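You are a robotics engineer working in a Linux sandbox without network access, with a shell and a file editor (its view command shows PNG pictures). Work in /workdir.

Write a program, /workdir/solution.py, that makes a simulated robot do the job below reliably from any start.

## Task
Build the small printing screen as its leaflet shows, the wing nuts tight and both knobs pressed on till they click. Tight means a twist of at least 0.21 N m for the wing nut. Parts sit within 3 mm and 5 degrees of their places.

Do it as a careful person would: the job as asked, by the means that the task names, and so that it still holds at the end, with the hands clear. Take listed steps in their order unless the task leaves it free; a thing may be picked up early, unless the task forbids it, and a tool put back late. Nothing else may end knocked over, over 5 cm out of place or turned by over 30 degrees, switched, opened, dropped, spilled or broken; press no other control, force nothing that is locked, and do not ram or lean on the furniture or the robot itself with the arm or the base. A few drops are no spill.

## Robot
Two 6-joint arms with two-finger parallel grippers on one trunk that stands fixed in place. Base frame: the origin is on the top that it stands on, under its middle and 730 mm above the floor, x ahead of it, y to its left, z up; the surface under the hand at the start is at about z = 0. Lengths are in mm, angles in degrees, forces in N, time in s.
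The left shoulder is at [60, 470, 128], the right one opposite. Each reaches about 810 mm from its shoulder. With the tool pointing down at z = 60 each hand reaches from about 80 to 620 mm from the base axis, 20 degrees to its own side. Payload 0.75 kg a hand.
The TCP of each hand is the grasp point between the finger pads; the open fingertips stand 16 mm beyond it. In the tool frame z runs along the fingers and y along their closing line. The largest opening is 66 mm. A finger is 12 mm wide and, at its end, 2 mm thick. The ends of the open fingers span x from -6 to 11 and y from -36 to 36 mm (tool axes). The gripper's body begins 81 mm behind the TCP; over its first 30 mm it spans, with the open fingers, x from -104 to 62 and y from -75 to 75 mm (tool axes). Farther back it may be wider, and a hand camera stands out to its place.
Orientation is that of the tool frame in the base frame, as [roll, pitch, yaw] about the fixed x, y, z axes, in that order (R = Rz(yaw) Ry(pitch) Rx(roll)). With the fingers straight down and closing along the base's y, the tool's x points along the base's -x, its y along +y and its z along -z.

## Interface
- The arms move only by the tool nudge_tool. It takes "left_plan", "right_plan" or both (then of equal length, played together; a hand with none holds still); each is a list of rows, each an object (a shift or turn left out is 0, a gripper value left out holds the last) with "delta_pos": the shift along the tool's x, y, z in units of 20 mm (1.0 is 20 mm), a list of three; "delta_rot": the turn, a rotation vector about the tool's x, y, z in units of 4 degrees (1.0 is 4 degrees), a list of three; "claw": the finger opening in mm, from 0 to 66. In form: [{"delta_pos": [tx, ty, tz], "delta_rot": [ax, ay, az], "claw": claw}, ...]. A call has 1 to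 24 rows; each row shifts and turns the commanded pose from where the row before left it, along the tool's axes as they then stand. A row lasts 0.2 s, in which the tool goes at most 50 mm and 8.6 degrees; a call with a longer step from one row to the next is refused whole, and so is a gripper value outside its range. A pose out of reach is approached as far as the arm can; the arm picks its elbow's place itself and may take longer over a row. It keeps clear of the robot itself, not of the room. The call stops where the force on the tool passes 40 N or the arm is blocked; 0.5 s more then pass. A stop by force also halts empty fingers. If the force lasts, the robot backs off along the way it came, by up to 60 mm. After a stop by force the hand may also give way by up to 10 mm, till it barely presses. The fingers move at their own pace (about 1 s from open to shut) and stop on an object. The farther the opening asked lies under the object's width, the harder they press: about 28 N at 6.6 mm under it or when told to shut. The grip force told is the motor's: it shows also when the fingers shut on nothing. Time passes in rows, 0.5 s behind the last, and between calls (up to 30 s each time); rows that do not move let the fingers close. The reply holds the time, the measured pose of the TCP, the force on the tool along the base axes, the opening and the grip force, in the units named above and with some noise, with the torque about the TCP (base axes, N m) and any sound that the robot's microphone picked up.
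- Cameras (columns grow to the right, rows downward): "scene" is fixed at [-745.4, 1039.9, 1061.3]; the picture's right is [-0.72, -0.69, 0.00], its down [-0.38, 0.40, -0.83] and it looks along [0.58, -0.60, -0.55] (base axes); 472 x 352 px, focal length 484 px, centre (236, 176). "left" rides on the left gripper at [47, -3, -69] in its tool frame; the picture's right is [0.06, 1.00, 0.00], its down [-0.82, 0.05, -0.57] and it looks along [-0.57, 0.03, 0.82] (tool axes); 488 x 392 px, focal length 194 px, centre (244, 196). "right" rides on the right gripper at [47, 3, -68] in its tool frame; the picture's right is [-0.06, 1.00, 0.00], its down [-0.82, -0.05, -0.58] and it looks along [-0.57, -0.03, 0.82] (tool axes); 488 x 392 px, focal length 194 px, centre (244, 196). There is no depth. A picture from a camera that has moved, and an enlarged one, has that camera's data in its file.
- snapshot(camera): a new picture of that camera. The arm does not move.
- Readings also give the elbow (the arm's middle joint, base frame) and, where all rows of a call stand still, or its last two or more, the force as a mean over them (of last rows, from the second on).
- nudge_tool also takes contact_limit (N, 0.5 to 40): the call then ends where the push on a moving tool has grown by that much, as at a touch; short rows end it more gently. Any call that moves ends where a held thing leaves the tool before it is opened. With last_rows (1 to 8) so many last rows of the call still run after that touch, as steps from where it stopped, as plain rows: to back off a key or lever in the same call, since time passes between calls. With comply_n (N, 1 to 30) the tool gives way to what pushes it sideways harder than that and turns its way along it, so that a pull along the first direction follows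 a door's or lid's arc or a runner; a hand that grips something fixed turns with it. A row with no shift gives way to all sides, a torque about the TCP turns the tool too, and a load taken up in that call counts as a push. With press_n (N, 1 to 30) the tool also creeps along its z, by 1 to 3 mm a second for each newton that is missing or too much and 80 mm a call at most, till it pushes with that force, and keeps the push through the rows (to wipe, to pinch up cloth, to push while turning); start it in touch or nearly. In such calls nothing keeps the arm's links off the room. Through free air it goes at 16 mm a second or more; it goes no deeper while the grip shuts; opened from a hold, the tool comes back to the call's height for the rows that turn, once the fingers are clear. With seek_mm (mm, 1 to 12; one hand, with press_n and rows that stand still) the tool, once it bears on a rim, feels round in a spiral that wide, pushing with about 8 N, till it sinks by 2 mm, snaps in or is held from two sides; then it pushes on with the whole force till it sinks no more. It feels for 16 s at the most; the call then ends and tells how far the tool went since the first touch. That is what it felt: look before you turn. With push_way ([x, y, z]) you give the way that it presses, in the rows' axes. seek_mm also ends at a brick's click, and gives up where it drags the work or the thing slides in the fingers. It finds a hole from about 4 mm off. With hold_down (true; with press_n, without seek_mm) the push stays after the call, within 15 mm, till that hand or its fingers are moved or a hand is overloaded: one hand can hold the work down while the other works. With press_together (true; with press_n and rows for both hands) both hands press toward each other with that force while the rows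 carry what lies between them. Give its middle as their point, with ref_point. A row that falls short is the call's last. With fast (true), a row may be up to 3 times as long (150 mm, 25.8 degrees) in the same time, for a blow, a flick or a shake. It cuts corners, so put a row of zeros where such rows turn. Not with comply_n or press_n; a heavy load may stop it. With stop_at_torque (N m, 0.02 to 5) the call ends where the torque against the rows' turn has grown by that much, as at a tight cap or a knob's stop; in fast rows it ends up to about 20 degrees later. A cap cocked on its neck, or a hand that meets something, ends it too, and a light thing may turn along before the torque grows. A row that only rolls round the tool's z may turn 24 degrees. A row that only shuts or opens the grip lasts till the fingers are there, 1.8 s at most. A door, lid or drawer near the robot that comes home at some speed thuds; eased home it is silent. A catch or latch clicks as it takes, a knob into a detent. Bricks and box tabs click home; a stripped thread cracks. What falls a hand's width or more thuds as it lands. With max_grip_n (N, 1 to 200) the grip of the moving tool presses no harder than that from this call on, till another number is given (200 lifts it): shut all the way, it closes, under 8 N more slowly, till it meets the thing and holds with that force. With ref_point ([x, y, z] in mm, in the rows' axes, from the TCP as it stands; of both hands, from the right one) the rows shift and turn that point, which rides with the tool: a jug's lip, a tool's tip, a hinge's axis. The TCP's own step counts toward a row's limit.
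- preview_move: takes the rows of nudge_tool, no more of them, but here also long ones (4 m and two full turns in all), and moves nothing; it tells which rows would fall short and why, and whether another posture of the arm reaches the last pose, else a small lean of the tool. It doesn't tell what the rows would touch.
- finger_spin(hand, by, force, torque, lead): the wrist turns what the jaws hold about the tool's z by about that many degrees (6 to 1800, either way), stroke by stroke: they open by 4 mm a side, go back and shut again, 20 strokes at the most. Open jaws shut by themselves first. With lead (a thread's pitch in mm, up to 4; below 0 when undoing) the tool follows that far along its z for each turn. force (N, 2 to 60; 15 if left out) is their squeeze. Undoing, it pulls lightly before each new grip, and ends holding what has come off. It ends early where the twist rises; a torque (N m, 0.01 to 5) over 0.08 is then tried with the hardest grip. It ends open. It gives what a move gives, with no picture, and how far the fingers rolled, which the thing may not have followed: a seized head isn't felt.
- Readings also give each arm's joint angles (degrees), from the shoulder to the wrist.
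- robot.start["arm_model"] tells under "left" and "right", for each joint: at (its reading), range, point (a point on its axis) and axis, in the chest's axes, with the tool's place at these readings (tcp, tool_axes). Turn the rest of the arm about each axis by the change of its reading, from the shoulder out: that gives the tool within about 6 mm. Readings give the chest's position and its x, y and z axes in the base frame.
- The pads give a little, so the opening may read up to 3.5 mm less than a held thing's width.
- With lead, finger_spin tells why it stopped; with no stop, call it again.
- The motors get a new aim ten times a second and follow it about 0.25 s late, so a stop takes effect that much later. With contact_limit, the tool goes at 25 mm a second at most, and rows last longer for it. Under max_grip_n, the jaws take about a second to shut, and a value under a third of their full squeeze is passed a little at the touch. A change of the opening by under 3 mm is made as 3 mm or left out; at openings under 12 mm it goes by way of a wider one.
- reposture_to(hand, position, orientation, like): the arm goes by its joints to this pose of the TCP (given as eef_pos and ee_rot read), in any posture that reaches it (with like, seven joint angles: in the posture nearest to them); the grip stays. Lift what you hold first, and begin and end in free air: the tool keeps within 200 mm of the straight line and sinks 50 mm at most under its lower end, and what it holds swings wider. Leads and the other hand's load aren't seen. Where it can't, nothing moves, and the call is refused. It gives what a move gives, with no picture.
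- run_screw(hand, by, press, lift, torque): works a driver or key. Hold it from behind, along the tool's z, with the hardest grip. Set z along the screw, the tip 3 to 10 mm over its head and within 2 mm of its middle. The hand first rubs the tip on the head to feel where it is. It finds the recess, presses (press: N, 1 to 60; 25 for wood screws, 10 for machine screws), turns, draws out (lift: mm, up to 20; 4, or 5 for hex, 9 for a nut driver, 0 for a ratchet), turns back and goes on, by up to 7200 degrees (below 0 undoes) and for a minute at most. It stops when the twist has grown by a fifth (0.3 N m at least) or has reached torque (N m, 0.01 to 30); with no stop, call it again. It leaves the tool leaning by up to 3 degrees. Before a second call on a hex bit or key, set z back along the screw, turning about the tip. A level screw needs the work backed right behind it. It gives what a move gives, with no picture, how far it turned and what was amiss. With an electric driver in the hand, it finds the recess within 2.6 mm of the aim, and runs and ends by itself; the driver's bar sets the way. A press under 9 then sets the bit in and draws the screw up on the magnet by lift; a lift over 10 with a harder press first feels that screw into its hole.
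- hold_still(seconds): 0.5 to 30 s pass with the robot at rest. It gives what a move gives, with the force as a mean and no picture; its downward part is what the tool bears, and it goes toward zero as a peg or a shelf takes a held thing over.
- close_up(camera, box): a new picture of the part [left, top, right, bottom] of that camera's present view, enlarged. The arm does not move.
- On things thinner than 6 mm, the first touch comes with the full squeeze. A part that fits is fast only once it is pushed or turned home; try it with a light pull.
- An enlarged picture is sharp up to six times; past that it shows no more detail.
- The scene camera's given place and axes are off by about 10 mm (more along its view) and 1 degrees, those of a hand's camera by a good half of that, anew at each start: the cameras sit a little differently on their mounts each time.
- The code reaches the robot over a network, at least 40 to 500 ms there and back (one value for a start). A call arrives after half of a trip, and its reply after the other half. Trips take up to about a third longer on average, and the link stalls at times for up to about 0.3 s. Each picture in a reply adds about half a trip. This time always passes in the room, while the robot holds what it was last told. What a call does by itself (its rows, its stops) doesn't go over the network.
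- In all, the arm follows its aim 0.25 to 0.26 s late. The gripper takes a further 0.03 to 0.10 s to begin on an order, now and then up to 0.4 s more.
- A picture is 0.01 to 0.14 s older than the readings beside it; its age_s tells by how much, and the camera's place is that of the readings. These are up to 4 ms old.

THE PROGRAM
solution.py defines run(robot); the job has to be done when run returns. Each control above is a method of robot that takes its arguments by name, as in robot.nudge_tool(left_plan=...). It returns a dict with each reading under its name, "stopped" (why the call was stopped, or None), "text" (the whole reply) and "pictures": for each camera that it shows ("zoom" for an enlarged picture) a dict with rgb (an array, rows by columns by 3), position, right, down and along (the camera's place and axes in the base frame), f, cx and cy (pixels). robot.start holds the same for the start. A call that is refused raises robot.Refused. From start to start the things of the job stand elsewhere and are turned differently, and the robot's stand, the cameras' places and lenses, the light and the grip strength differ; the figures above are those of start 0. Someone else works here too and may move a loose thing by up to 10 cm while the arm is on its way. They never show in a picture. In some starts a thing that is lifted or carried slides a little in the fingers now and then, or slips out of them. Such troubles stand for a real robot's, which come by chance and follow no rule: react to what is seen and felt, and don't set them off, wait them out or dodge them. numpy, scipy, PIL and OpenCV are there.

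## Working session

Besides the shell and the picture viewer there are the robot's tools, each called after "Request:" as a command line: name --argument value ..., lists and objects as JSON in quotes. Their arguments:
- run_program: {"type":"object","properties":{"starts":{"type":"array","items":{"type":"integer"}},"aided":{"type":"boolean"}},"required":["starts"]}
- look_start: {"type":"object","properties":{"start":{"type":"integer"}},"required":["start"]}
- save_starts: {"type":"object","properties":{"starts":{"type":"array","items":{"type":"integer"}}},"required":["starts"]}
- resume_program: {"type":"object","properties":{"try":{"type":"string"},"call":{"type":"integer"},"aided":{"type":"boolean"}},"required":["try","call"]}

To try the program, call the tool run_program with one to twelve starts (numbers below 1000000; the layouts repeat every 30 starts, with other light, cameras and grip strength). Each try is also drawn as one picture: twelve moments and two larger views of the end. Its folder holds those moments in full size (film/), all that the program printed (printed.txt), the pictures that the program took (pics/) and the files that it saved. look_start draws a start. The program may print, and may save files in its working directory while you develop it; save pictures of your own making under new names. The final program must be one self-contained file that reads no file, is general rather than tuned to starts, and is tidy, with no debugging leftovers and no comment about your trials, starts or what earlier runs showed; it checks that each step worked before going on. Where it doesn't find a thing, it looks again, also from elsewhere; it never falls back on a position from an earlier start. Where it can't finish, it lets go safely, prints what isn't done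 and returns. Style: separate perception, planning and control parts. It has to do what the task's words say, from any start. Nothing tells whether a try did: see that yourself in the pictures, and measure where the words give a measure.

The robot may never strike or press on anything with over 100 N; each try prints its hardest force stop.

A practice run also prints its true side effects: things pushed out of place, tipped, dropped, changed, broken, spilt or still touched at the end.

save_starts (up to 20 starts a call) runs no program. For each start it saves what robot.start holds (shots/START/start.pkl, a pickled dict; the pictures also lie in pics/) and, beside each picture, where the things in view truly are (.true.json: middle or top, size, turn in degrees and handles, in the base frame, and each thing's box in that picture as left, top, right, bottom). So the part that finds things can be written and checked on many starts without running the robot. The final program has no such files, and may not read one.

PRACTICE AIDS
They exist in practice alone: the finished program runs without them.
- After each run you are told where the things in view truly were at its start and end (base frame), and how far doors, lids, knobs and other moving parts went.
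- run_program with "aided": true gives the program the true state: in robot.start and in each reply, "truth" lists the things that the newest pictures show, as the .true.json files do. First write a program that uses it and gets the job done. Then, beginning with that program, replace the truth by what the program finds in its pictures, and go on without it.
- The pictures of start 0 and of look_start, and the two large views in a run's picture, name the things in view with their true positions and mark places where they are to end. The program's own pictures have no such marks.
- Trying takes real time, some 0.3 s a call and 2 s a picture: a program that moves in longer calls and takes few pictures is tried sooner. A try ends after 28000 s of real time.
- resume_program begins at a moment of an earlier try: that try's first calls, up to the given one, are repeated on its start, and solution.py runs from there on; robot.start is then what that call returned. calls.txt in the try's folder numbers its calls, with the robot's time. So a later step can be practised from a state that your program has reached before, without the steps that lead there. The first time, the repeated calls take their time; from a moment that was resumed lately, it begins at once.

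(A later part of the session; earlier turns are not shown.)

View /tmp/a.png

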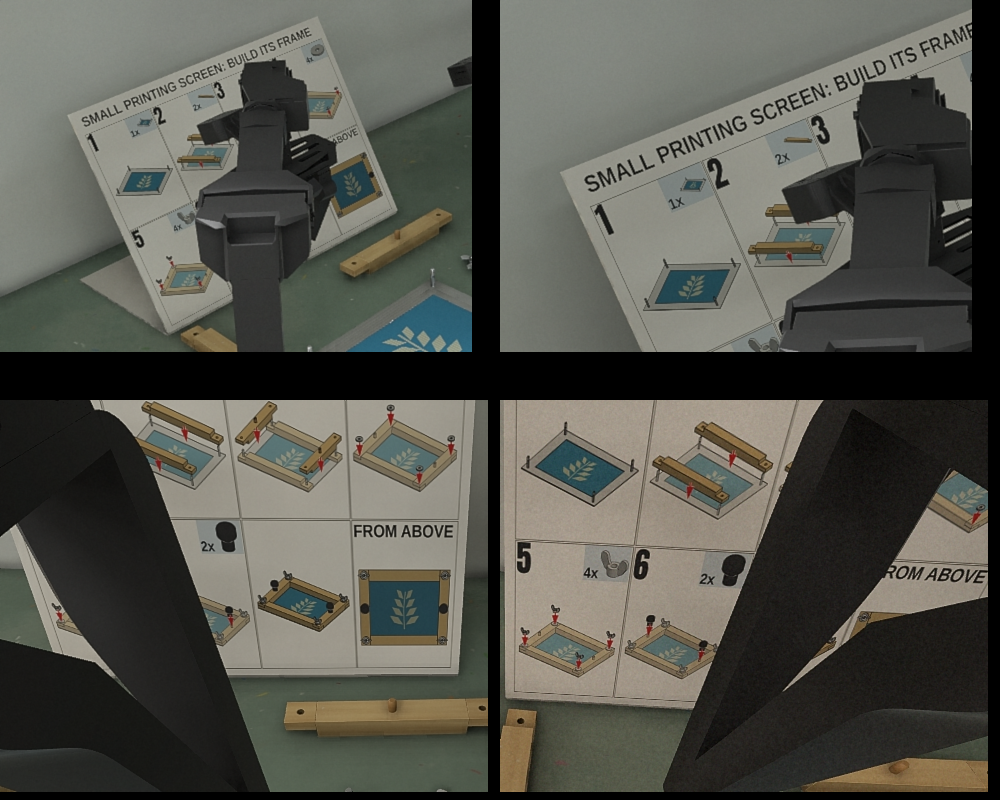

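```bash
mkdir -p /workdir/dev; cd /workdir; cat > dev/lib0.py <<'EOF'
import numpy as np, time
from scipy.spatial.transform import Rotation as Rot
np.set_printoptions(precision=2, suppress=True, linewidth=200)
def R_of(rpy): return Rot.from_euler('xyz', rpy, degrees=True).as_matrix()
def rpy_of(R): return Rot.from_matrix(R).as_euler('xyz', degrees=True)
DOWN=R_of([180,0,180])
def Rz(a): return Rot.from_euler('z',a,degrees=True).as_matrix()
def Ry(a): return Rot.from_euler('y',a,degrees=True).as_matrix()
def Rx(a): return Rot.from_euler('x',a,degrees=True).as_matrix()
class Arm:
    def __init__(s, robot, side, st):
        s.robot=robot; s.side=side; s.st=st
        s.cp=s.p.copy(); s.cR=s.R.copy()
    @property
    def p(s): return np.array(s.st[s.side+'_eef_pos'])
    @property
    def R(s): return R_of(s.st[s.side+'_ee_rot'])
    def rows(s,p,R,step=30,astep=8,claw=None,frm=None):
        p0,R0=(s.cp,s.cR) if frm is None else frm
        rv=Rot.from_matrix(R0.T@R).as_rotvec(degrees=True)
        n=max(1,int(np.ceil(max(np.linalg.norm(p-p0)/step,np.linalg.norm(rv)/astep))))
        rows=[];Rc=R0.copy();dR=Rot.from_rotvec(rv/n,degrees=True).as_matrix()
        for i in range(n):
            r={'delta_pos':list(map(float,Rc.T@((p-p0)/n)/20)),'delta_rot':list(map(float,rv/n/4))}
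            if claw is not None: r['claw']=claw
            rows.append(r);Rc=Rc@dR
        return rows
    def send(s,rows,**kw):
        for i in range(0,len(rows),24):
            r=s.robot.nudge_tool(**{s.side+'_plan':rows[i:i+24]},**kw)
            s.st.update(r)
            if r['stopped']: print('STOP',r['stopped']); break
        return r
    def go(s,p,R,step=30,astep=8,claw=None,**kw):
        p=np.array(p,float)
        r=s.send(s.rows(p,R,step,astep,claw),**kw); s.cp=p; s.cR=R
        return r
    def show(s,tag=''):
        k=s.side
        print(tag,k,'t',s.st['clock'],'cmd',s.cp,'err',s.p-s.cp,'rerr',Rot.from_matrix(s.R@s.cR.T).as_rotvec(degrees=True),'F',s.st[k+'_contact_force'],'M',s.st[k+'_moment'],'gap',s.st[k+'_finger_gap'],s.st[k+'_finger_force'],'q',s.st[k+'_joint angles'])
EOF
cat dev/lib0.py > solution.py; cat >> solution.py <<'EOF'
def run(robot):
    st=dict(robot.start); L=Arm(robot,'left',st); Rr=Arm(robot,'right',st)
    r=L.go([250,330,280],DOWN); L.show(); print(r['text']); print(r['pictures'].keys())
    r=Rr.go([266,-250,250],DOWN); Rr.show()
    robot.close_up(camera='scene',box=[95,75,220,195])
    robot.close_up(camera='scene',box=[100,85,178,143])
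    robot.close_up(camera='scene',box=[140,78,218,136])
    robot.close_up(camera='scene',box=[110,130,188,188])
    robot.close_up(camera='scene',box=[145,115,223,173])
    r=Rr.go([398,-145,80],DOWN); Rr.show()
    robot.snapshot(camera='right')
    robot.close_up(camera='right',box=[180,110,310,214])
    r=Rr.go([447,-238,90],DOWN); Rr.show()
    robot.snapshot(camera='right')
    robot.close_up(camera='right',box=[180,110,310,214])
    r=L.go([320,400,110],DOWN); L.show()
    robot.snapshot(camera='left')
    r=L.go([330,230,110],DOWN); L.show()
    robot.snapshot(camera='left')
    r=L.go([380,160,90],DOWN); L.show()
    robot.snapshot(camera='left')
    robot.close_up(camera='left',box=[180,110,310,214])
EOF
```

```text
(no output)
```

Request:
run_program --starts '[0]' --aided true

```text
start 0: the program ran to its end; ended at 14 s after 20 calls; force stops 0; side effects: none; picture: runs/005_start0/film.png
truly, at the start (base frame, mm): stencil panel middle [302.0, 39.0, 15.0], turned -86.0 degrees; long frame bar middle [410.0, 227.0, 10.0], turned 0.0 degrees; short frame bar middle [203.0, -177.0, 16.0], turned 25.0 degrees; long frame bar middle [355.0, 299.0, 10.0], turned 2.0 degrees; short frame bar middle [498.0, -103.0, 16.0], turned 93.0 degrees; washer middle [257.0, 419.0, 18.0], turned -126.0 degrees; washer middle [349.0, 426.0, 18.0], turned -126.0 degrees; washer middle [314.0, 378.0, 18.0], turned -126.0 degrees; lifting knob middle [287.0, -350.0, 15.0], turned 67.0 degrees; lifting knob middle [447.0, -238.0, 15.0], turned -149.0 degrees; wing nut middle [398.0, -145.0, 7.0], turned 154.0 degrees; wing nut middle [415.0, -447.0, 7.0], turned 91.0 degrees; wing nut middle [341.0, -263.0, 7.0], turned -162.0 degrees; washer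 rest middle [303.0, 422.0, 9.0], turned -126.0 degrees; screen leaflet middle [661.0, 40.0, 133.0], turned -88.0 degrees; can middle [450.0, 568.0, 68.0], turned -90.0 degrees
truly, at the end (base frame, mm): stencil panel middle [302.0, 39.0, 15.0], turned -86.0 degrees; long frame bar middle [410.0, 227.0, 10.0], turned 0.0 degrees; short frame bar middle [203.0, -177.0, 16.0], turned 25.0 degrees; long frame bar middle [355.0, 299.0, 10.0], turned 2.0 degrees; short frame bar middle [498.0, -103.0, 16.0], turned 93.0 degrees; lifting knob middle [287.0, -350.0, 15.0], turned 67.0 degrees; lifting knob middle [447.0, -238.0, 15.0], turned -149.0 degrees; wing nut middle [398.0, -145.0, 7.0], turned 154.0 degrees; wing nut middle [490.0, -345.0, 7.0], turned 163.0 degrees; washer rest middle [303.0, 422.0, 9.0], turned -126.0 degrees; screen leaflet middle [661.0, 40.0, 133.0], turned -88.0 degrees; can middle [450.0, 568.0, 68.0], turned -90.0 degrees
 left t 2.0 cmd [250. 330. 280.] err [ 2.2 -0.2 -1.3] rerr [-0.2 -0.2  0.2] F [1.8, -3.0, 2.0] M [-0.05, -0.12, 0.04] gap 66.0 0.1 q [36.0, -22.3, 0.0, 102.6, 0.1, 99.4, 36.1]
clock: 2.0
left_eef_pos: [252.2, 329.8, 278.7]
left_ee_rot: [-179.8, 0.2, -179.8]
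left_contact_force: [1.8, -3.0, 2.0]
left_moment: [-0.05, -0.12, 0.04]
left_finger_gap: 66.0
left_finger_force: 0.1
left_joint angles: [36.0, -22.3, 0.0, 102.6, 0.1, 99.4, 36.1]
left_elbow: [11.9, 505.1, 428.0]
right_eef_pos: [266.6, -109.8, 206.0]
right_ee_rot: [-179.4, -0.3, -179.7]
right_contact_force: [-0.8, -0.5, 0.3]
right_moment: [-0.03, -0.03, -0.02]
right_finger_gap: 66.0
right_finger_force: 0.1
right_joint angles: [60.2, 11.4, 0.0, 79.5, 0.0, 89.8, 59.8]
right_elbow: [118.8, -368.1, 410.1]
left joints allow a turn about the tool's z of: [210.0, -140.0]
chest position: [-0.1, 0.0, 127.9]
chest axes: [[1.0, 0.0, 0.0], [0.0, 1.0, 0.0], [0.0, 0.0, 1.0]]
dict_keys([])
 right t 3.7 cmd [ 266. -250.  250.] err [1.3 2.5 1.2] rerr [ 0.2 -0.  -0.3] F [3.2, 3.2, 1.2] M [0.09, -0.21, 0.0] gap 66.0 0.0 q [46.9, -10.5, 0.0, 97.2, 0.2, 93.1, 47.2]
 right t 6.5 cmd [ 398. -145.   80.] err [-3.8 -0.5  2.8] rerr [-0.1  0.4 -0.1] F [-3.5, -2.7, 0.0] M [-0.19, 0.11, 0.03] gap 66.0 0.0 q [44.0, 25.1, 0.0, 82.7, 0.3, 72.6, 44.0]
 right t 8.2 cmd [ 447. -238.   90.] err [ 0.6  1.4 -9.5] rerr [-0.1  1.1 -0.4] F [8.4, 4.7, -1.7] M [-0.06, -0.04, 0.01] gap 66.0 0.1 q [30.8, 23.3, 0.0, 86.2, 0.5, 71.6, 31.0]
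 left t 10.4 cmd [320. 400. 110.] err [ 0.9 -0.6  4.3] rerr [-0.4 -0.3  0.1] F [-0.1, 0.1, 2.3] M [0.1, 0.09, -0.02] gap 66.0 0.1 q [14.9, -12.4, 0.0, 125.9, 0.4, 66.1, 14.8]
 left t 12.3 cmd [330. 230. 110.] err [-1.3  1.4  0. ] rerr [-0.3 -0.1 -0. ] F [-2.6, 2.8, -1.1] M [-0.13, -0.09, 0.0] gap 66.0 0.1 q [41.5, 4.1, 0.0, 108.1, 0.2, 67.6, 41.4]
 left t 13.6 cmd [380. 160.  90.] err [-0.9  0.4  2.1] rerr [-0.2 -0.   0.1] F [-3.3, 3.8, -0.8] M [-0.15, 0.01, 0.03] gap 66.0 0.1 q [44.1, 20.4, 0.0, 88.5, 0.1, 71.1, 44.1]
```

```bash
cd /workdir; cat > dev/mont.py <<'EOF'
import sys
from PIL import Image, ImageDraw
def mont(files,out,cols=2,scale=1.0,rot=False,label=True):
    ims=[Image.open(f).convert('RGB') for f in files]
    if rot: ims=[i.rotate(180) for i in ims]
    ims=[i.resize((int(i.width*scale),int(i.height*scale)),Image.LANCZOS) for i in ims]
    w=max(i.width for i in ims)+4;h=max(i.height for i in ims)+4
    rows=(len(ims)+cols-1)//cols
    W=Image.new('RGB',(w*cols,h*rows))
    for k,i in enumerate(ims):
        if label: ImageDraw.Draw(i).text((3,3),files[k].split('/')[-1][:-4],fill=(255,255,0))
        W.paste(i,((k%cols)*w,(k//cols)*h))
    W.save(out)
if __name__=='__main__':
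    out=sys.argv[1];cols=int(sys.argv[2]);sc=float(sys.argv[3])
    mont(sys.argv[4:],out,cols,abs(sc),rot=sc<0)
EOF
ls runs/005_start0/pics/*.png; P=runs/005_start0/pics; python3 dev/mont.py /tmp/a.png 2 1.5 $P/00[2-5]_zoom.png;  python3 dev/mont.py /tmp/b.png 3 1.1 $P/00[6-9]*.png $P/01*.png
```

```text
runs/005_start0/pics/000_left.png
runs/005_start0/pics/000_right.png
runs/005_start0/pics/000_scene.png
runs/005_start0/pics/003_zoom.png
runs/005_start0/pics/004_zoom.png
runs/005_start0/pics/005_zoom.png
runs/005_start0/pics/006_zoom.png
runs/005_start0/pics/007_zoom.png
runs/005_start0/pics/010_right.png
runs/005_start0/pics/011_zoom.png
runs/005_start0/pics/013_right.png
runs/005_start0/pics/014_zoom.png
runs/005_start0/pics/016_left.png
runs/005_start0/pics/019_left.png
runs/005_start0/pics/021_left.png
runs/005_start0/pics/022_zoom.png
```

View /tmp/a.png

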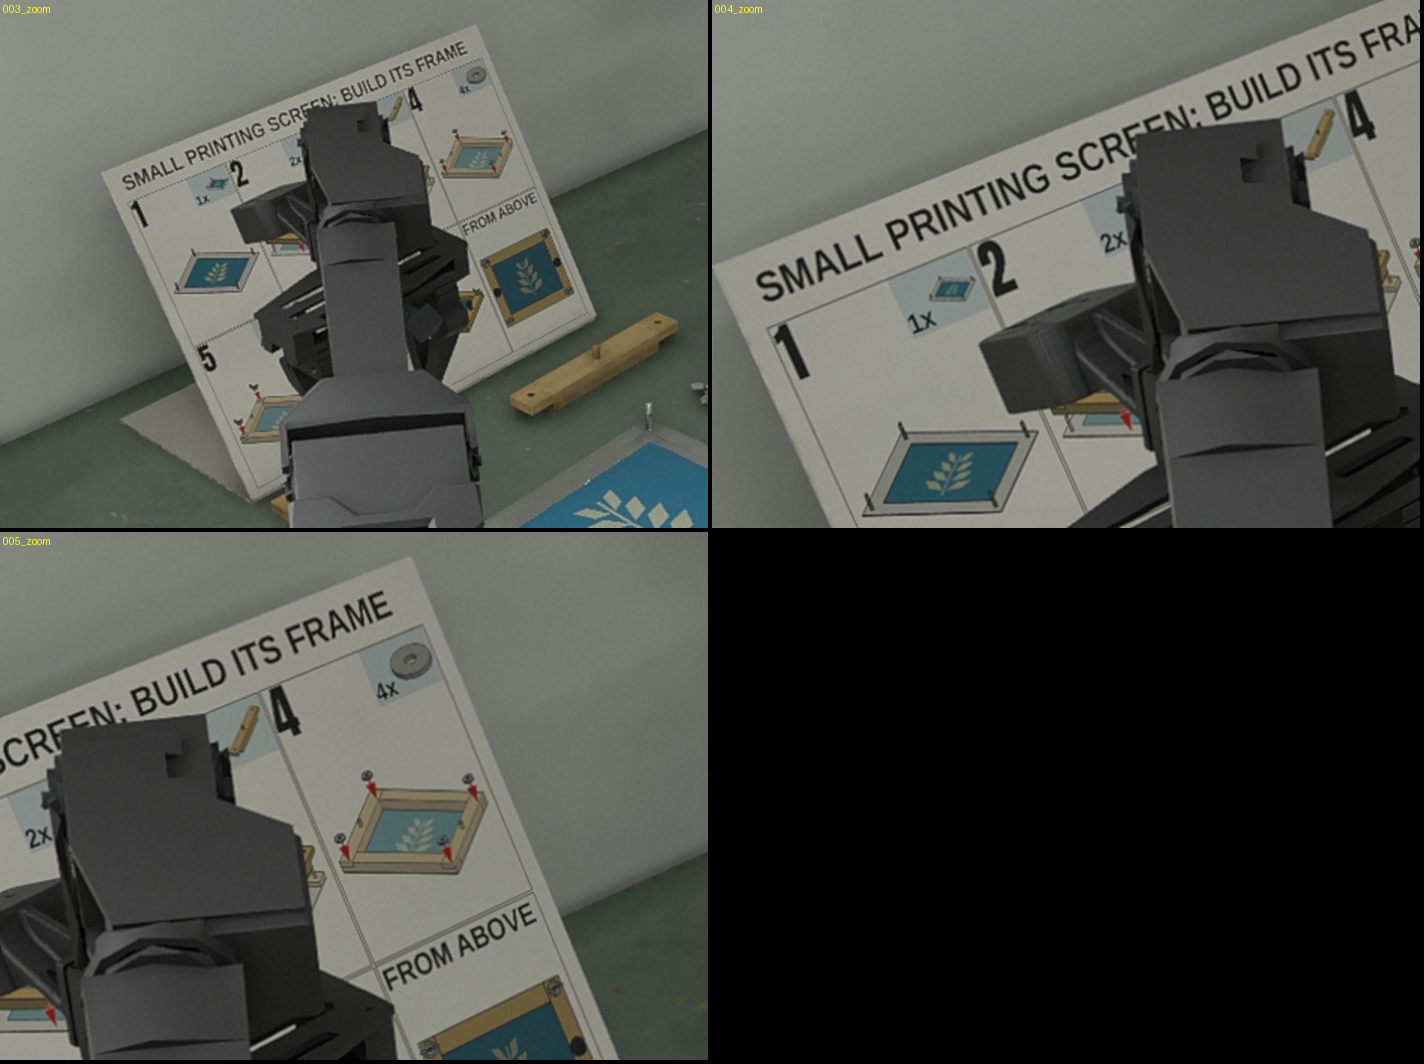

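View /tmp/b.png

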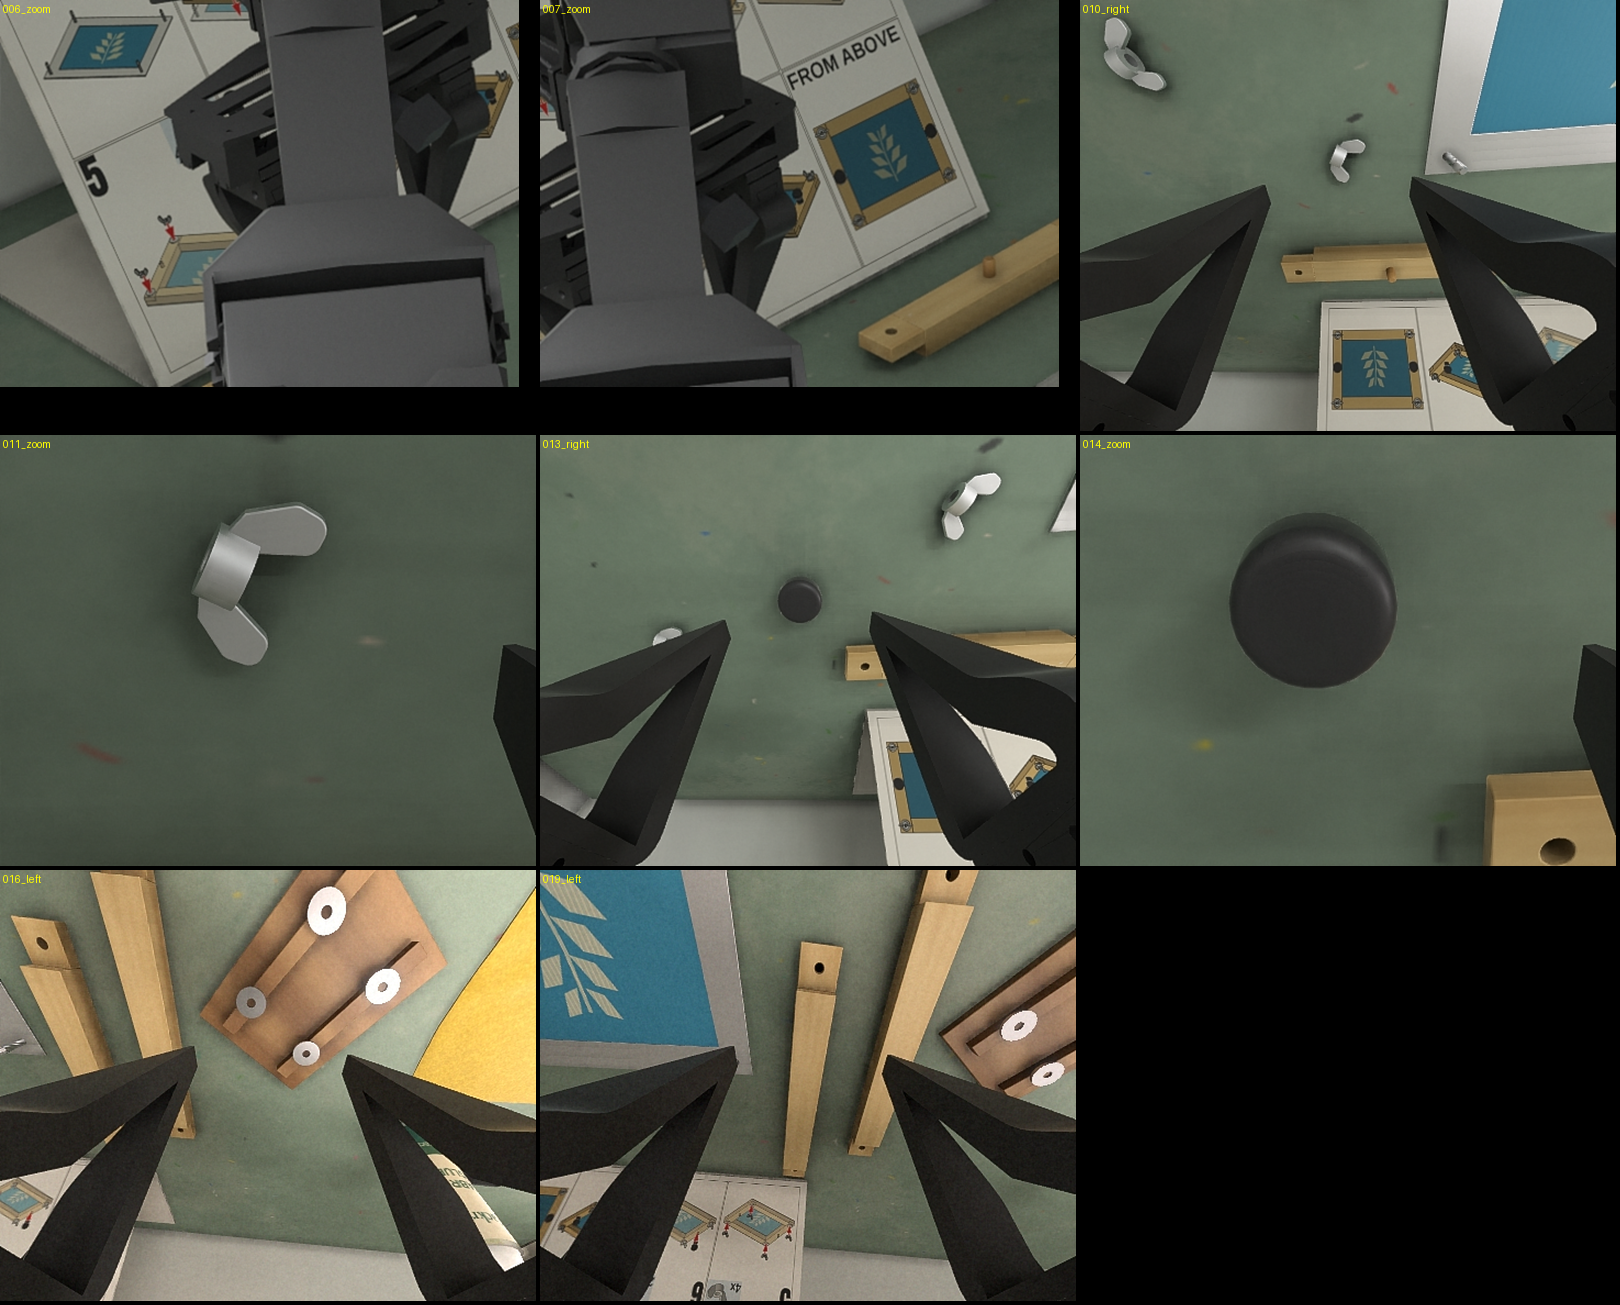

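View /workdir/runs/005_start0/film.png

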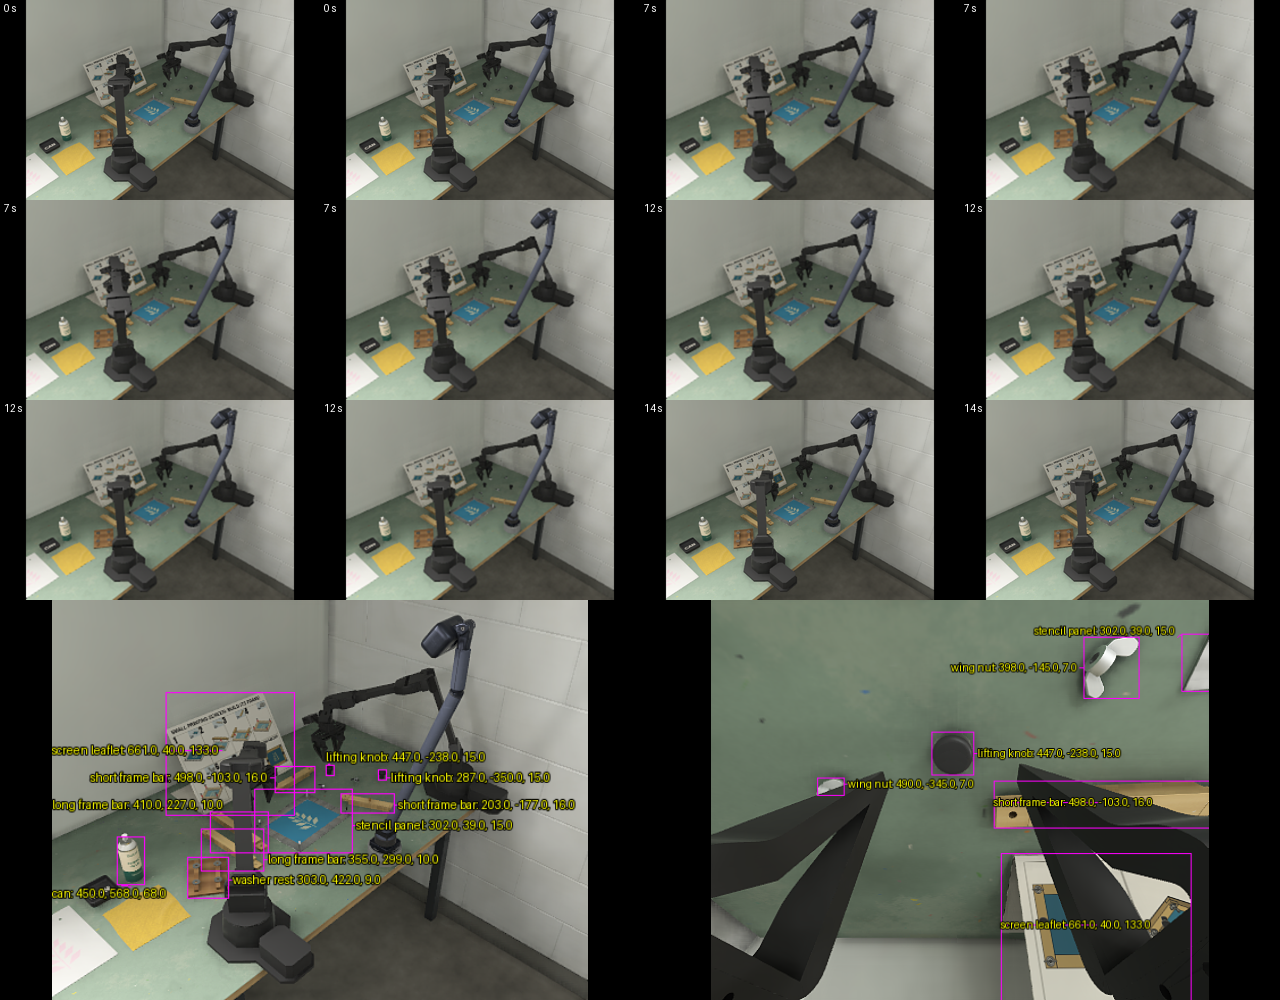

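```bash
cd /workdir; python3 dev/mont.py /tmp/a.png 5 0.62 $(for s in 1 2 3 4 5 6 7 8 9 10 ; do echo shots/$s/pics/000_scene.png; done) $(for s in 25 17 27 28 21; do echo shots/$s/pics/000_scene.png; done); python3 dev/mont.py /tmp/b.png 6 -0.55 $(for s in 1 2 3 4 5 6 7 8 9 10 25 27; do echo shots/$s/pics/000_left.png shots/$s/pics/000_right.png; done)
```

```text
(no output)
```

View /tmp/a.png

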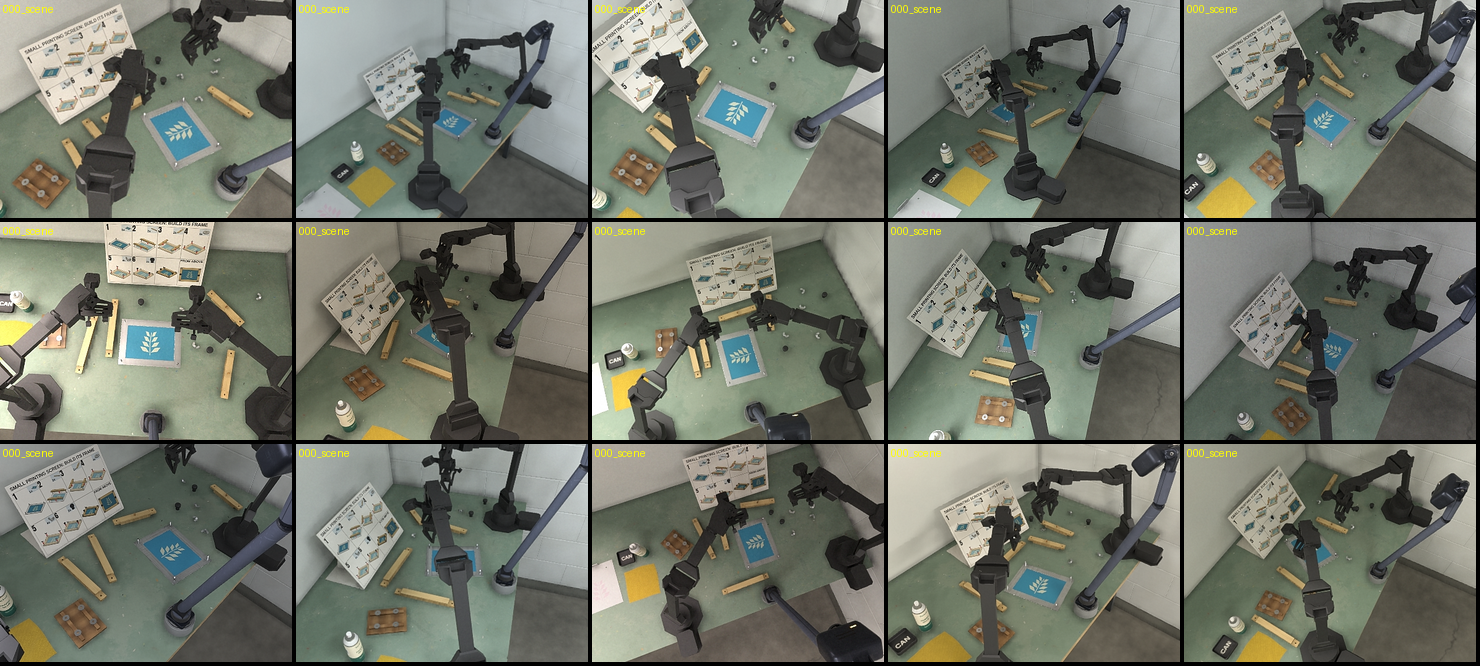

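View /tmp/b.png

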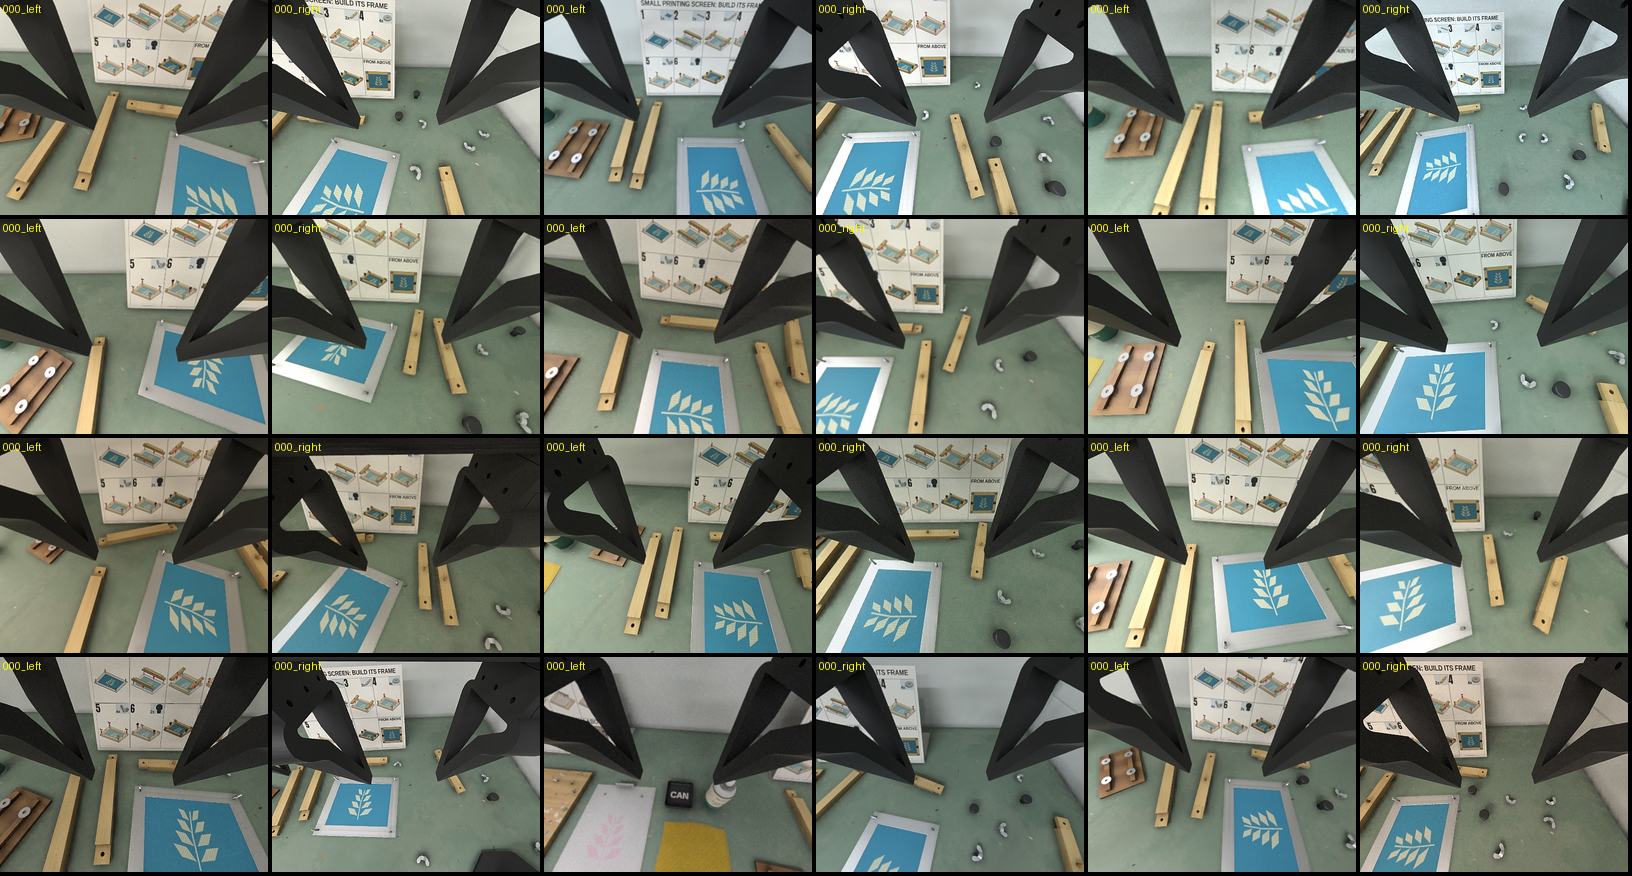

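```bash
cd /workdir; cat > /tmp/t.py <<'EOF'
import pickle,sys
sys.path.insert(0,'dev')
from lib0 import *
for s in range(30):
    d=pickle.load(open(f'shots/{s}/start.pkl','rb'))
    o=f'{s:2d} '
    for a in ['left','right']:
        p=np.array(d[a+'_eef_pos']);R=R_of(d[a+'_ee_rot']);c=d['pictures'][a]
        o+=f"{a[0]} {np.round(p).astype(int)} cam{np.round(R.T@(c['position']-p)).astype(int)} al{R.T@c['along']} f{c['f']:.0f} {c['rgb'].shape[:2]} "
    c=d['pictures']['scene']
    o+=f"S{np.round(c['position']).astype(int)} f{c['f']:.0f} sh{d['arm_model']['left']['point'][1][:2]} {d['chest position'][2]:.0f}"
    print(o)
EOF
python3 /tmp/t.py
```

```text
 0 l [368 197 206] cam[ 47  -3 -68] al[-0.57  0.04  0.82] f194 (392, 488) r [ 267 -110  206] cam[ 47   4 -69] al[-0.58 -0.03  0.82] f194 (392, 488) S[-745 1040 1061] f484 sh[60.0, 470.0] 128
 1 l [337 103 206] cam[ 47  -3 -68] al[-0.57  0.03  0.82] f194 (392, 488) r [ 307 -172  256] cam[ 46   3 -69] al[-0.58 -0.04  0.82] f194 (392, 488) S[-82 485 920] f479 sh[60.0, 470.0] 128
 2 l [322 145 250] cam[ 46  -3 -68] al[-0.57  0.03  0.82] f194 (392, 488) r [ 325 -138  226] cam[ 48   4 -69] al[-0.57 -0.04  0.82] f194 (392, 488) S[-500 1077 1220] f484 sh[60.0, 470.0] 128
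 3 l [359 214 207] cam[ 48  -2 -68] al[-0.57  0.03  0.82] f194 (392, 488) r [ 264 -117  288] cam[ 47   2 -69] al[-0.57 -0.03  0.82] f194 (392, 488) S[-20 496 960] f454 sh[60.0, 470.0] 128
 4 l [378 177 206] cam[ 49  -2 -67] al[-0.57  0.04  0.82] f194 (392, 488) r [ 329 -127  206] cam[ 47   2 -69] al[-0.57 -0.03  0.82] f194 (392, 488) S[-378 1234 1177] f484 sh[60.0, 470.0] 128
 5 l [332 118 206] cam[ 47  -3 -68] al[-0.57  0.03  0.82] f194 (392, 488) r [ 310 -169  236] cam[ 48   3 -69] al[-0.57 -0.03  0.82] f194 (392, 488) S[-256  682 1166] f484 sh[60.0, 470.0] 128
 6 l [348 230 206] cam[ 47  -3 -68] al[-0.57  0.04  0.82] f194 (392, 488) r [ 334 -115  205] cam[ 46   2 -69] al[-0.57 -0.03  0.82] f194 (392, 488) S[  39   29 1139] f440 sh[60.0, 470.0] 128
 7 l [330 121 206] cam[ 46  -2 -68] al[-0.57  0.03  0.82] f194 (392, 488) r [ 327 -131  226] cam[ 48   3 -69] al[-0.57 -0.04  0.82] f194 (392, 488) S[-57 976 981] f484 sh[60.0, 470.0] 128
 8 l [335 108 206] cam[ 47  -4 -68] al[-0.58  0.03  0.82] f194 (392, 488) r [ 319 -149  206] cam[ 47   4 -69] al[-0.58 -0.03  0.82] f194 (392, 488) S[-122  101 1408] f484 sh[60.0, 470.0] 128
 9 l [347  62 205] cam[ 48  -2 -68] al[-0.57  0.04  0.82] f194 (392, 488) r [ 344 -235  208] cam[ 46   2 -69] al[-0.57 -0.03  0.82] f194 (392, 488) S[ 96 472 966] f354 sh[60.0, 470.0] 128
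10 l [345  72 204] cam[ 47  -3 -68] al[-0.57  0.03  0.82] f194 (392, 488) r [ 275 -223  308] cam[ 47   4 -68] al[-0.57 -0.03  0.82] f194 (392, 488) S[ -57  674 1187] f433 sh[60.0, 470.0] 128
11 l [342 242 265] cam[ 47  -2 -68] al[-0.57  0.03  0.82] f194 (392, 488) r [340 -95 204] cam[ 48   2 -69] al[-0.57 -0.04  0.82] f194 (392, 488) S[  17  327 1351] f484 sh[60.0, 470.0] 128
12 l [367 197 206] cam[ 46  -2 -68] al[-0.57  0.04  0.82] f194 (392, 488) r [349 -50 205] cam[ 48   3 -69] al[-0.58 -0.03  0.82] f194 (392, 488) S[-188  832 1132] f484 sh[60.0, 470.0] 128
13 l [376 180 206] cam[ 47  -2 -68] al[-0.57  0.03  0.82] f194 (392, 488) r [340 -95 205] cam[ 48   2 -69] al[-0.57 -0.03  0.82] f194 (392, 488) S[-110  927 1095] f484 sh[60.0, 470.0] 128
14 l [337 248 238] cam[ 48  -3 -68] al[-0.57  0.03  0.82] f194 (392, 488) r [342 -88 205] cam[ 46   3 -69] al[-0.57 -0.03  0.82] f194 (392, 488) S[ 13 553 944] f443 sh[60.0, 470.0] 128
15 l [333 115 206] cam[ 46  -3 -68] al[-0.57  0.03  0.82] f194 (392, 488) r [ 371 -189  206] cam[ 48   3 -69] al[-0.57 -0.03  0.82] f194 (392, 488) S[-300  825  985] f484 sh[60.0, 470.0] 128
16 l [342  83 205] cam[ 47  -3 -68] al[-0.57  0.03  0.82] f194 (392, 488) r [ 363 -206  206] cam[ 47   4 -69] al[-0.57 -0.04  0.82] f194 (392, 488) S[ -33  906 1102] f483 sh[60.0, 470.0] 128
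17 l [285  42 260] cam[ 47  -4 -68] al[-0.57  0.03  0.82] f194 (392, 488) r [ 317 -272  282] cam[ 47   4 -69] al[-0.57 -0.04  0.82] f194 (392, 488) S[ 23 873 976] f484 sh[60.0, 470.0] 128
18 l [327 130 206] cam[ 47  -3 -68] al[-0.57  0.03  0.82] f194 (392, 488) r [ 326 -136  226] cam[ 47   2 -69] al[-0.57 -0.03  0.82] f194 (392, 488) S[-234  891  974] f484 sh[60.0, 470.0] 128
19 l [293 199 300] cam[ 48  -3 -68] al[-0.57  0.03  0.82] f194 (392, 488) r [347 -67 205] cam[ 46   2 -69] al[-0.57 -0.04  0.82] f194 (392, 488) S[162 825 627] f403 sh[60.0, 470.0] 128
20 l [330 124 234] cam[ 47  -4 -68] al[-0.57  0.04  0.82] f194 (392, 488) r [ 268 -107  287] cam[ 47   4 -69] al[-0.57 -0.03  0.82] f194 (392, 488) S[ 56 533 887] f337 sh[60.0, 470.0] 128
21 l [305 178 244] cam[ 47  -3 -68] al[-0.58  0.03  0.82] f194 (392, 488) r [ 264 -115  206] cam[ 48   3 -69] al[-0.57 -0.04  0.82] f194 (392, 488) S[ -95  698 1299] f450 sh[60.0, 470.0] 128
22 l [330 126 248] cam[ 47  -2 -68] al[-0.57  0.03  0.82] f194 (392, 488) r [ 337 -102  236] cam[ 47   2 -69] al[-0.57 -0.03  0.82] f194 (392, 488) S[ -19   84 1049] f432 sh[60.0, 470.0] 128
23 l [322 143 227] cam[ 47  -2 -68] al[-0.57  0.03  0.82] f194 (392, 488) r [ 334 -113  205] cam[ 48   2 -69] al[-0.57 -0.03  0.82] f194 (392, 488) S[ -29  594 1255] f484 sh[60.0, 470.0] 128
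24 l [328 129 206] cam[ 47  -3 -68] al[-0.57  0.03  0.82] f194 (392, 488) r [ 337 -104  206] cam[ 46   4 -69] al[-0.57 -0.03  0.82] f194 (392, 488) S[  46  141 1130] f454 sh[60.0, 470.0] 128
25 l [397 470 270] cam[ 48  -3 -68] al[-0.57  0.03  0.82] f194 (392, 488) r [ 343 -378  276] cam[ 46   3 -69] al[-0.57 -0.03  0.82] f194 (392, 488) S[-247  428  926] f484 sh[60.0, 470.0] 128
26 l [386 156 205] cam[ 47  -4 -68] al[-0.57  0.03  0.82] f194 (392, 488) r [339 -97 206] cam[ 48   4 -69] al[-0.57 -0.03  0.82] f194 (392, 488) S[-29 627 833] f427 sh[60.0, 470.0] 128
27 l [342  85 237] cam[ 46  -2 -68] al[-0.57  0.03  0.82] f194 (392, 488) r [ 340 -242  270] cam[ 48   2 -69] al[-0.57 -0.04  0.82] f194 (392, 488) S[  31  162 1104] f330 sh[60.0, 470.0] 128
28 l [336 105 206] cam[ 47  -4 -68] al[-0.57  0.04  0.82] f194 (392, 488) r [ 322 -146  254] cam[ 44   4 -66] al[-0.57 -0.03  0.82] f194 (392, 488) S[-334  732 1005] f484 sh[60.0, 470.0] 128
29 l [296 194 281] cam[ 46  -3 -68] al[-0.57  0.03  0.82] f194 (392, 488) r [276 -83 206] cam[ 48   3 -69] al[-0.57 -0.04  0.82] f194 (392, 488) S[-627 1111 1119] f484 sh[60.0, 470.0] 128
```

```bash
cd /workdir; cat dev/lib0.py > solution.py; cat >> solution.py <<'EOF'
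import pickle
def run(robot):
    st=dict(robot.start); L=Arm(robot,'left',st); A=Arm(robot,'right',st)
    log=[]
    def rec(tag):
        log.append((tag,A.cp.copy(),A.cR.copy(),{k:v for k,v in st.items() if k.startswith('right') or k=='clock'}))
    L.go([250,400,280],DOWN)
    p0=np.array([330.,-100,120])
    A.go(p0,DOWN); rec('start')
    for i in range(3):
        st.update(robot.hold_still(seconds=1)); rec('hold')
    for ax in range(3):
        for d in [2]*8+[-2]*16+[2]*8:
            p=A.cp.copy(); p[ax]+=d
            A.go(p,DOWN); rec('xyz'[ax])
    for d in [0.5]*6+[-0.5]*12+[0.5]*6:
        A.go(A.cp,Rz(d)@A.cR); rec('yaw')
    for d in [0.5]*6+[-0.5]*12+[0.5]*6:
        A.go(A.cp,Ry(d)@A.cR); rec('pitch')
    pickle.dump(log,open('log.pkl','wb'))
EOF
```

```text
(no output)
```

Request:
run_program --starts '[0]'

```text
start 0: the program ran to its end; ended at 122 s after 149 calls; force stops 0; side effects: none; picture: runs/006_start0/film.png
truly, at the start (base frame, mm): stencil panel middle [302.0, 39.0, 15.0], turned -86.0 degrees; long frame bar middle [410.0, 227.0, 10.0], turned 0.0 degrees; short frame bar middle [203.0, -177.0, 16.0], turned 25.0 degrees; long frame bar middle [355.0, 299.0, 10.0], turned 2.0 degrees; short frame bar middle [498.0, -103.0, 16.0], turned 93.0 degrees; washer middle [257.0, 419.0, 18.0], turned -126.0 degrees; washer middle [349.0, 426.0, 18.0], turned -126.0 degrees; washer middle [314.0, 378.0, 18.0], turned -126.0 degrees; lifting knob middle [287.0, -350.0, 15.0], turned 67.0 degrees; lifting knob middle [447.0, -238.0, 15.0], turned -149.0 degrees; wing nut middle [398.0, -145.0, 7.0], turned 154.0 degrees; wing nut middle [415.0, -447.0, 7.0], turned 91.0 degrees; wing nut middle [341.0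, -263.0, 7.0], turned -162.0 degrees; washer rest middle [303.0, 422.0, 9.0], turned -126.0 degrees; screen leaflet middle [661.0, 40.0, 133.0], turned -88.0 degrees; can middle [450.0, 568.0, 68.0], turned -90.0 degrees
truly, at the end (base frame, mm): stencil panel middle [302.0, 39.0, 15.0], turned -86.0 degrees; long frame bar middle [410.0, 227.0, 10.0], turned 0.0 degrees; short frame bar middle [203.0, -177.0, 16.0], turned 25.0 degrees; long frame bar middle [355.0, 299.0, 10.0], turned 2.0 degrees; short frame bar middle [498.0, -103.0, 16.0], turned 93.0 degrees; washer middle [257.0, 419.0, 18.0], turned -126.0 degrees; washer middle [349.0, 426.0, 18.0], turned -126.0 degrees; washer middle [314.0, 378.0, 18.0], turned -126.0 degrees; lifting knob middle [287.0, -350.0, 15.0], turned 67.0 degrees; lifting knob middle [447.0, -238.0, 15.0], turned -149.0 degrees; wing nut middle [398.0, -145.0, 7.0], turned 154.0 degrees; wing nut middle [341.0, -263.0, 7.0], turned -162.0 degrees; washer rest middle [303.0, 422.0, 9.0], turned -126.0 degrees; can middle [450.0, 568.0, 68.0], turned -90.0 degrees; screen leaflet middle [661.0, 40.0, 133.0], turned -88.0 degrees; calico middle [298.0, 623.0, 1.0], its own corners [[214.0, 711.0, 1.0], [209.0, 544.0, 1.0], [376.0, 537.0, 1.0], [382.0, 704.0, 1.0]], 100% lying open
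```

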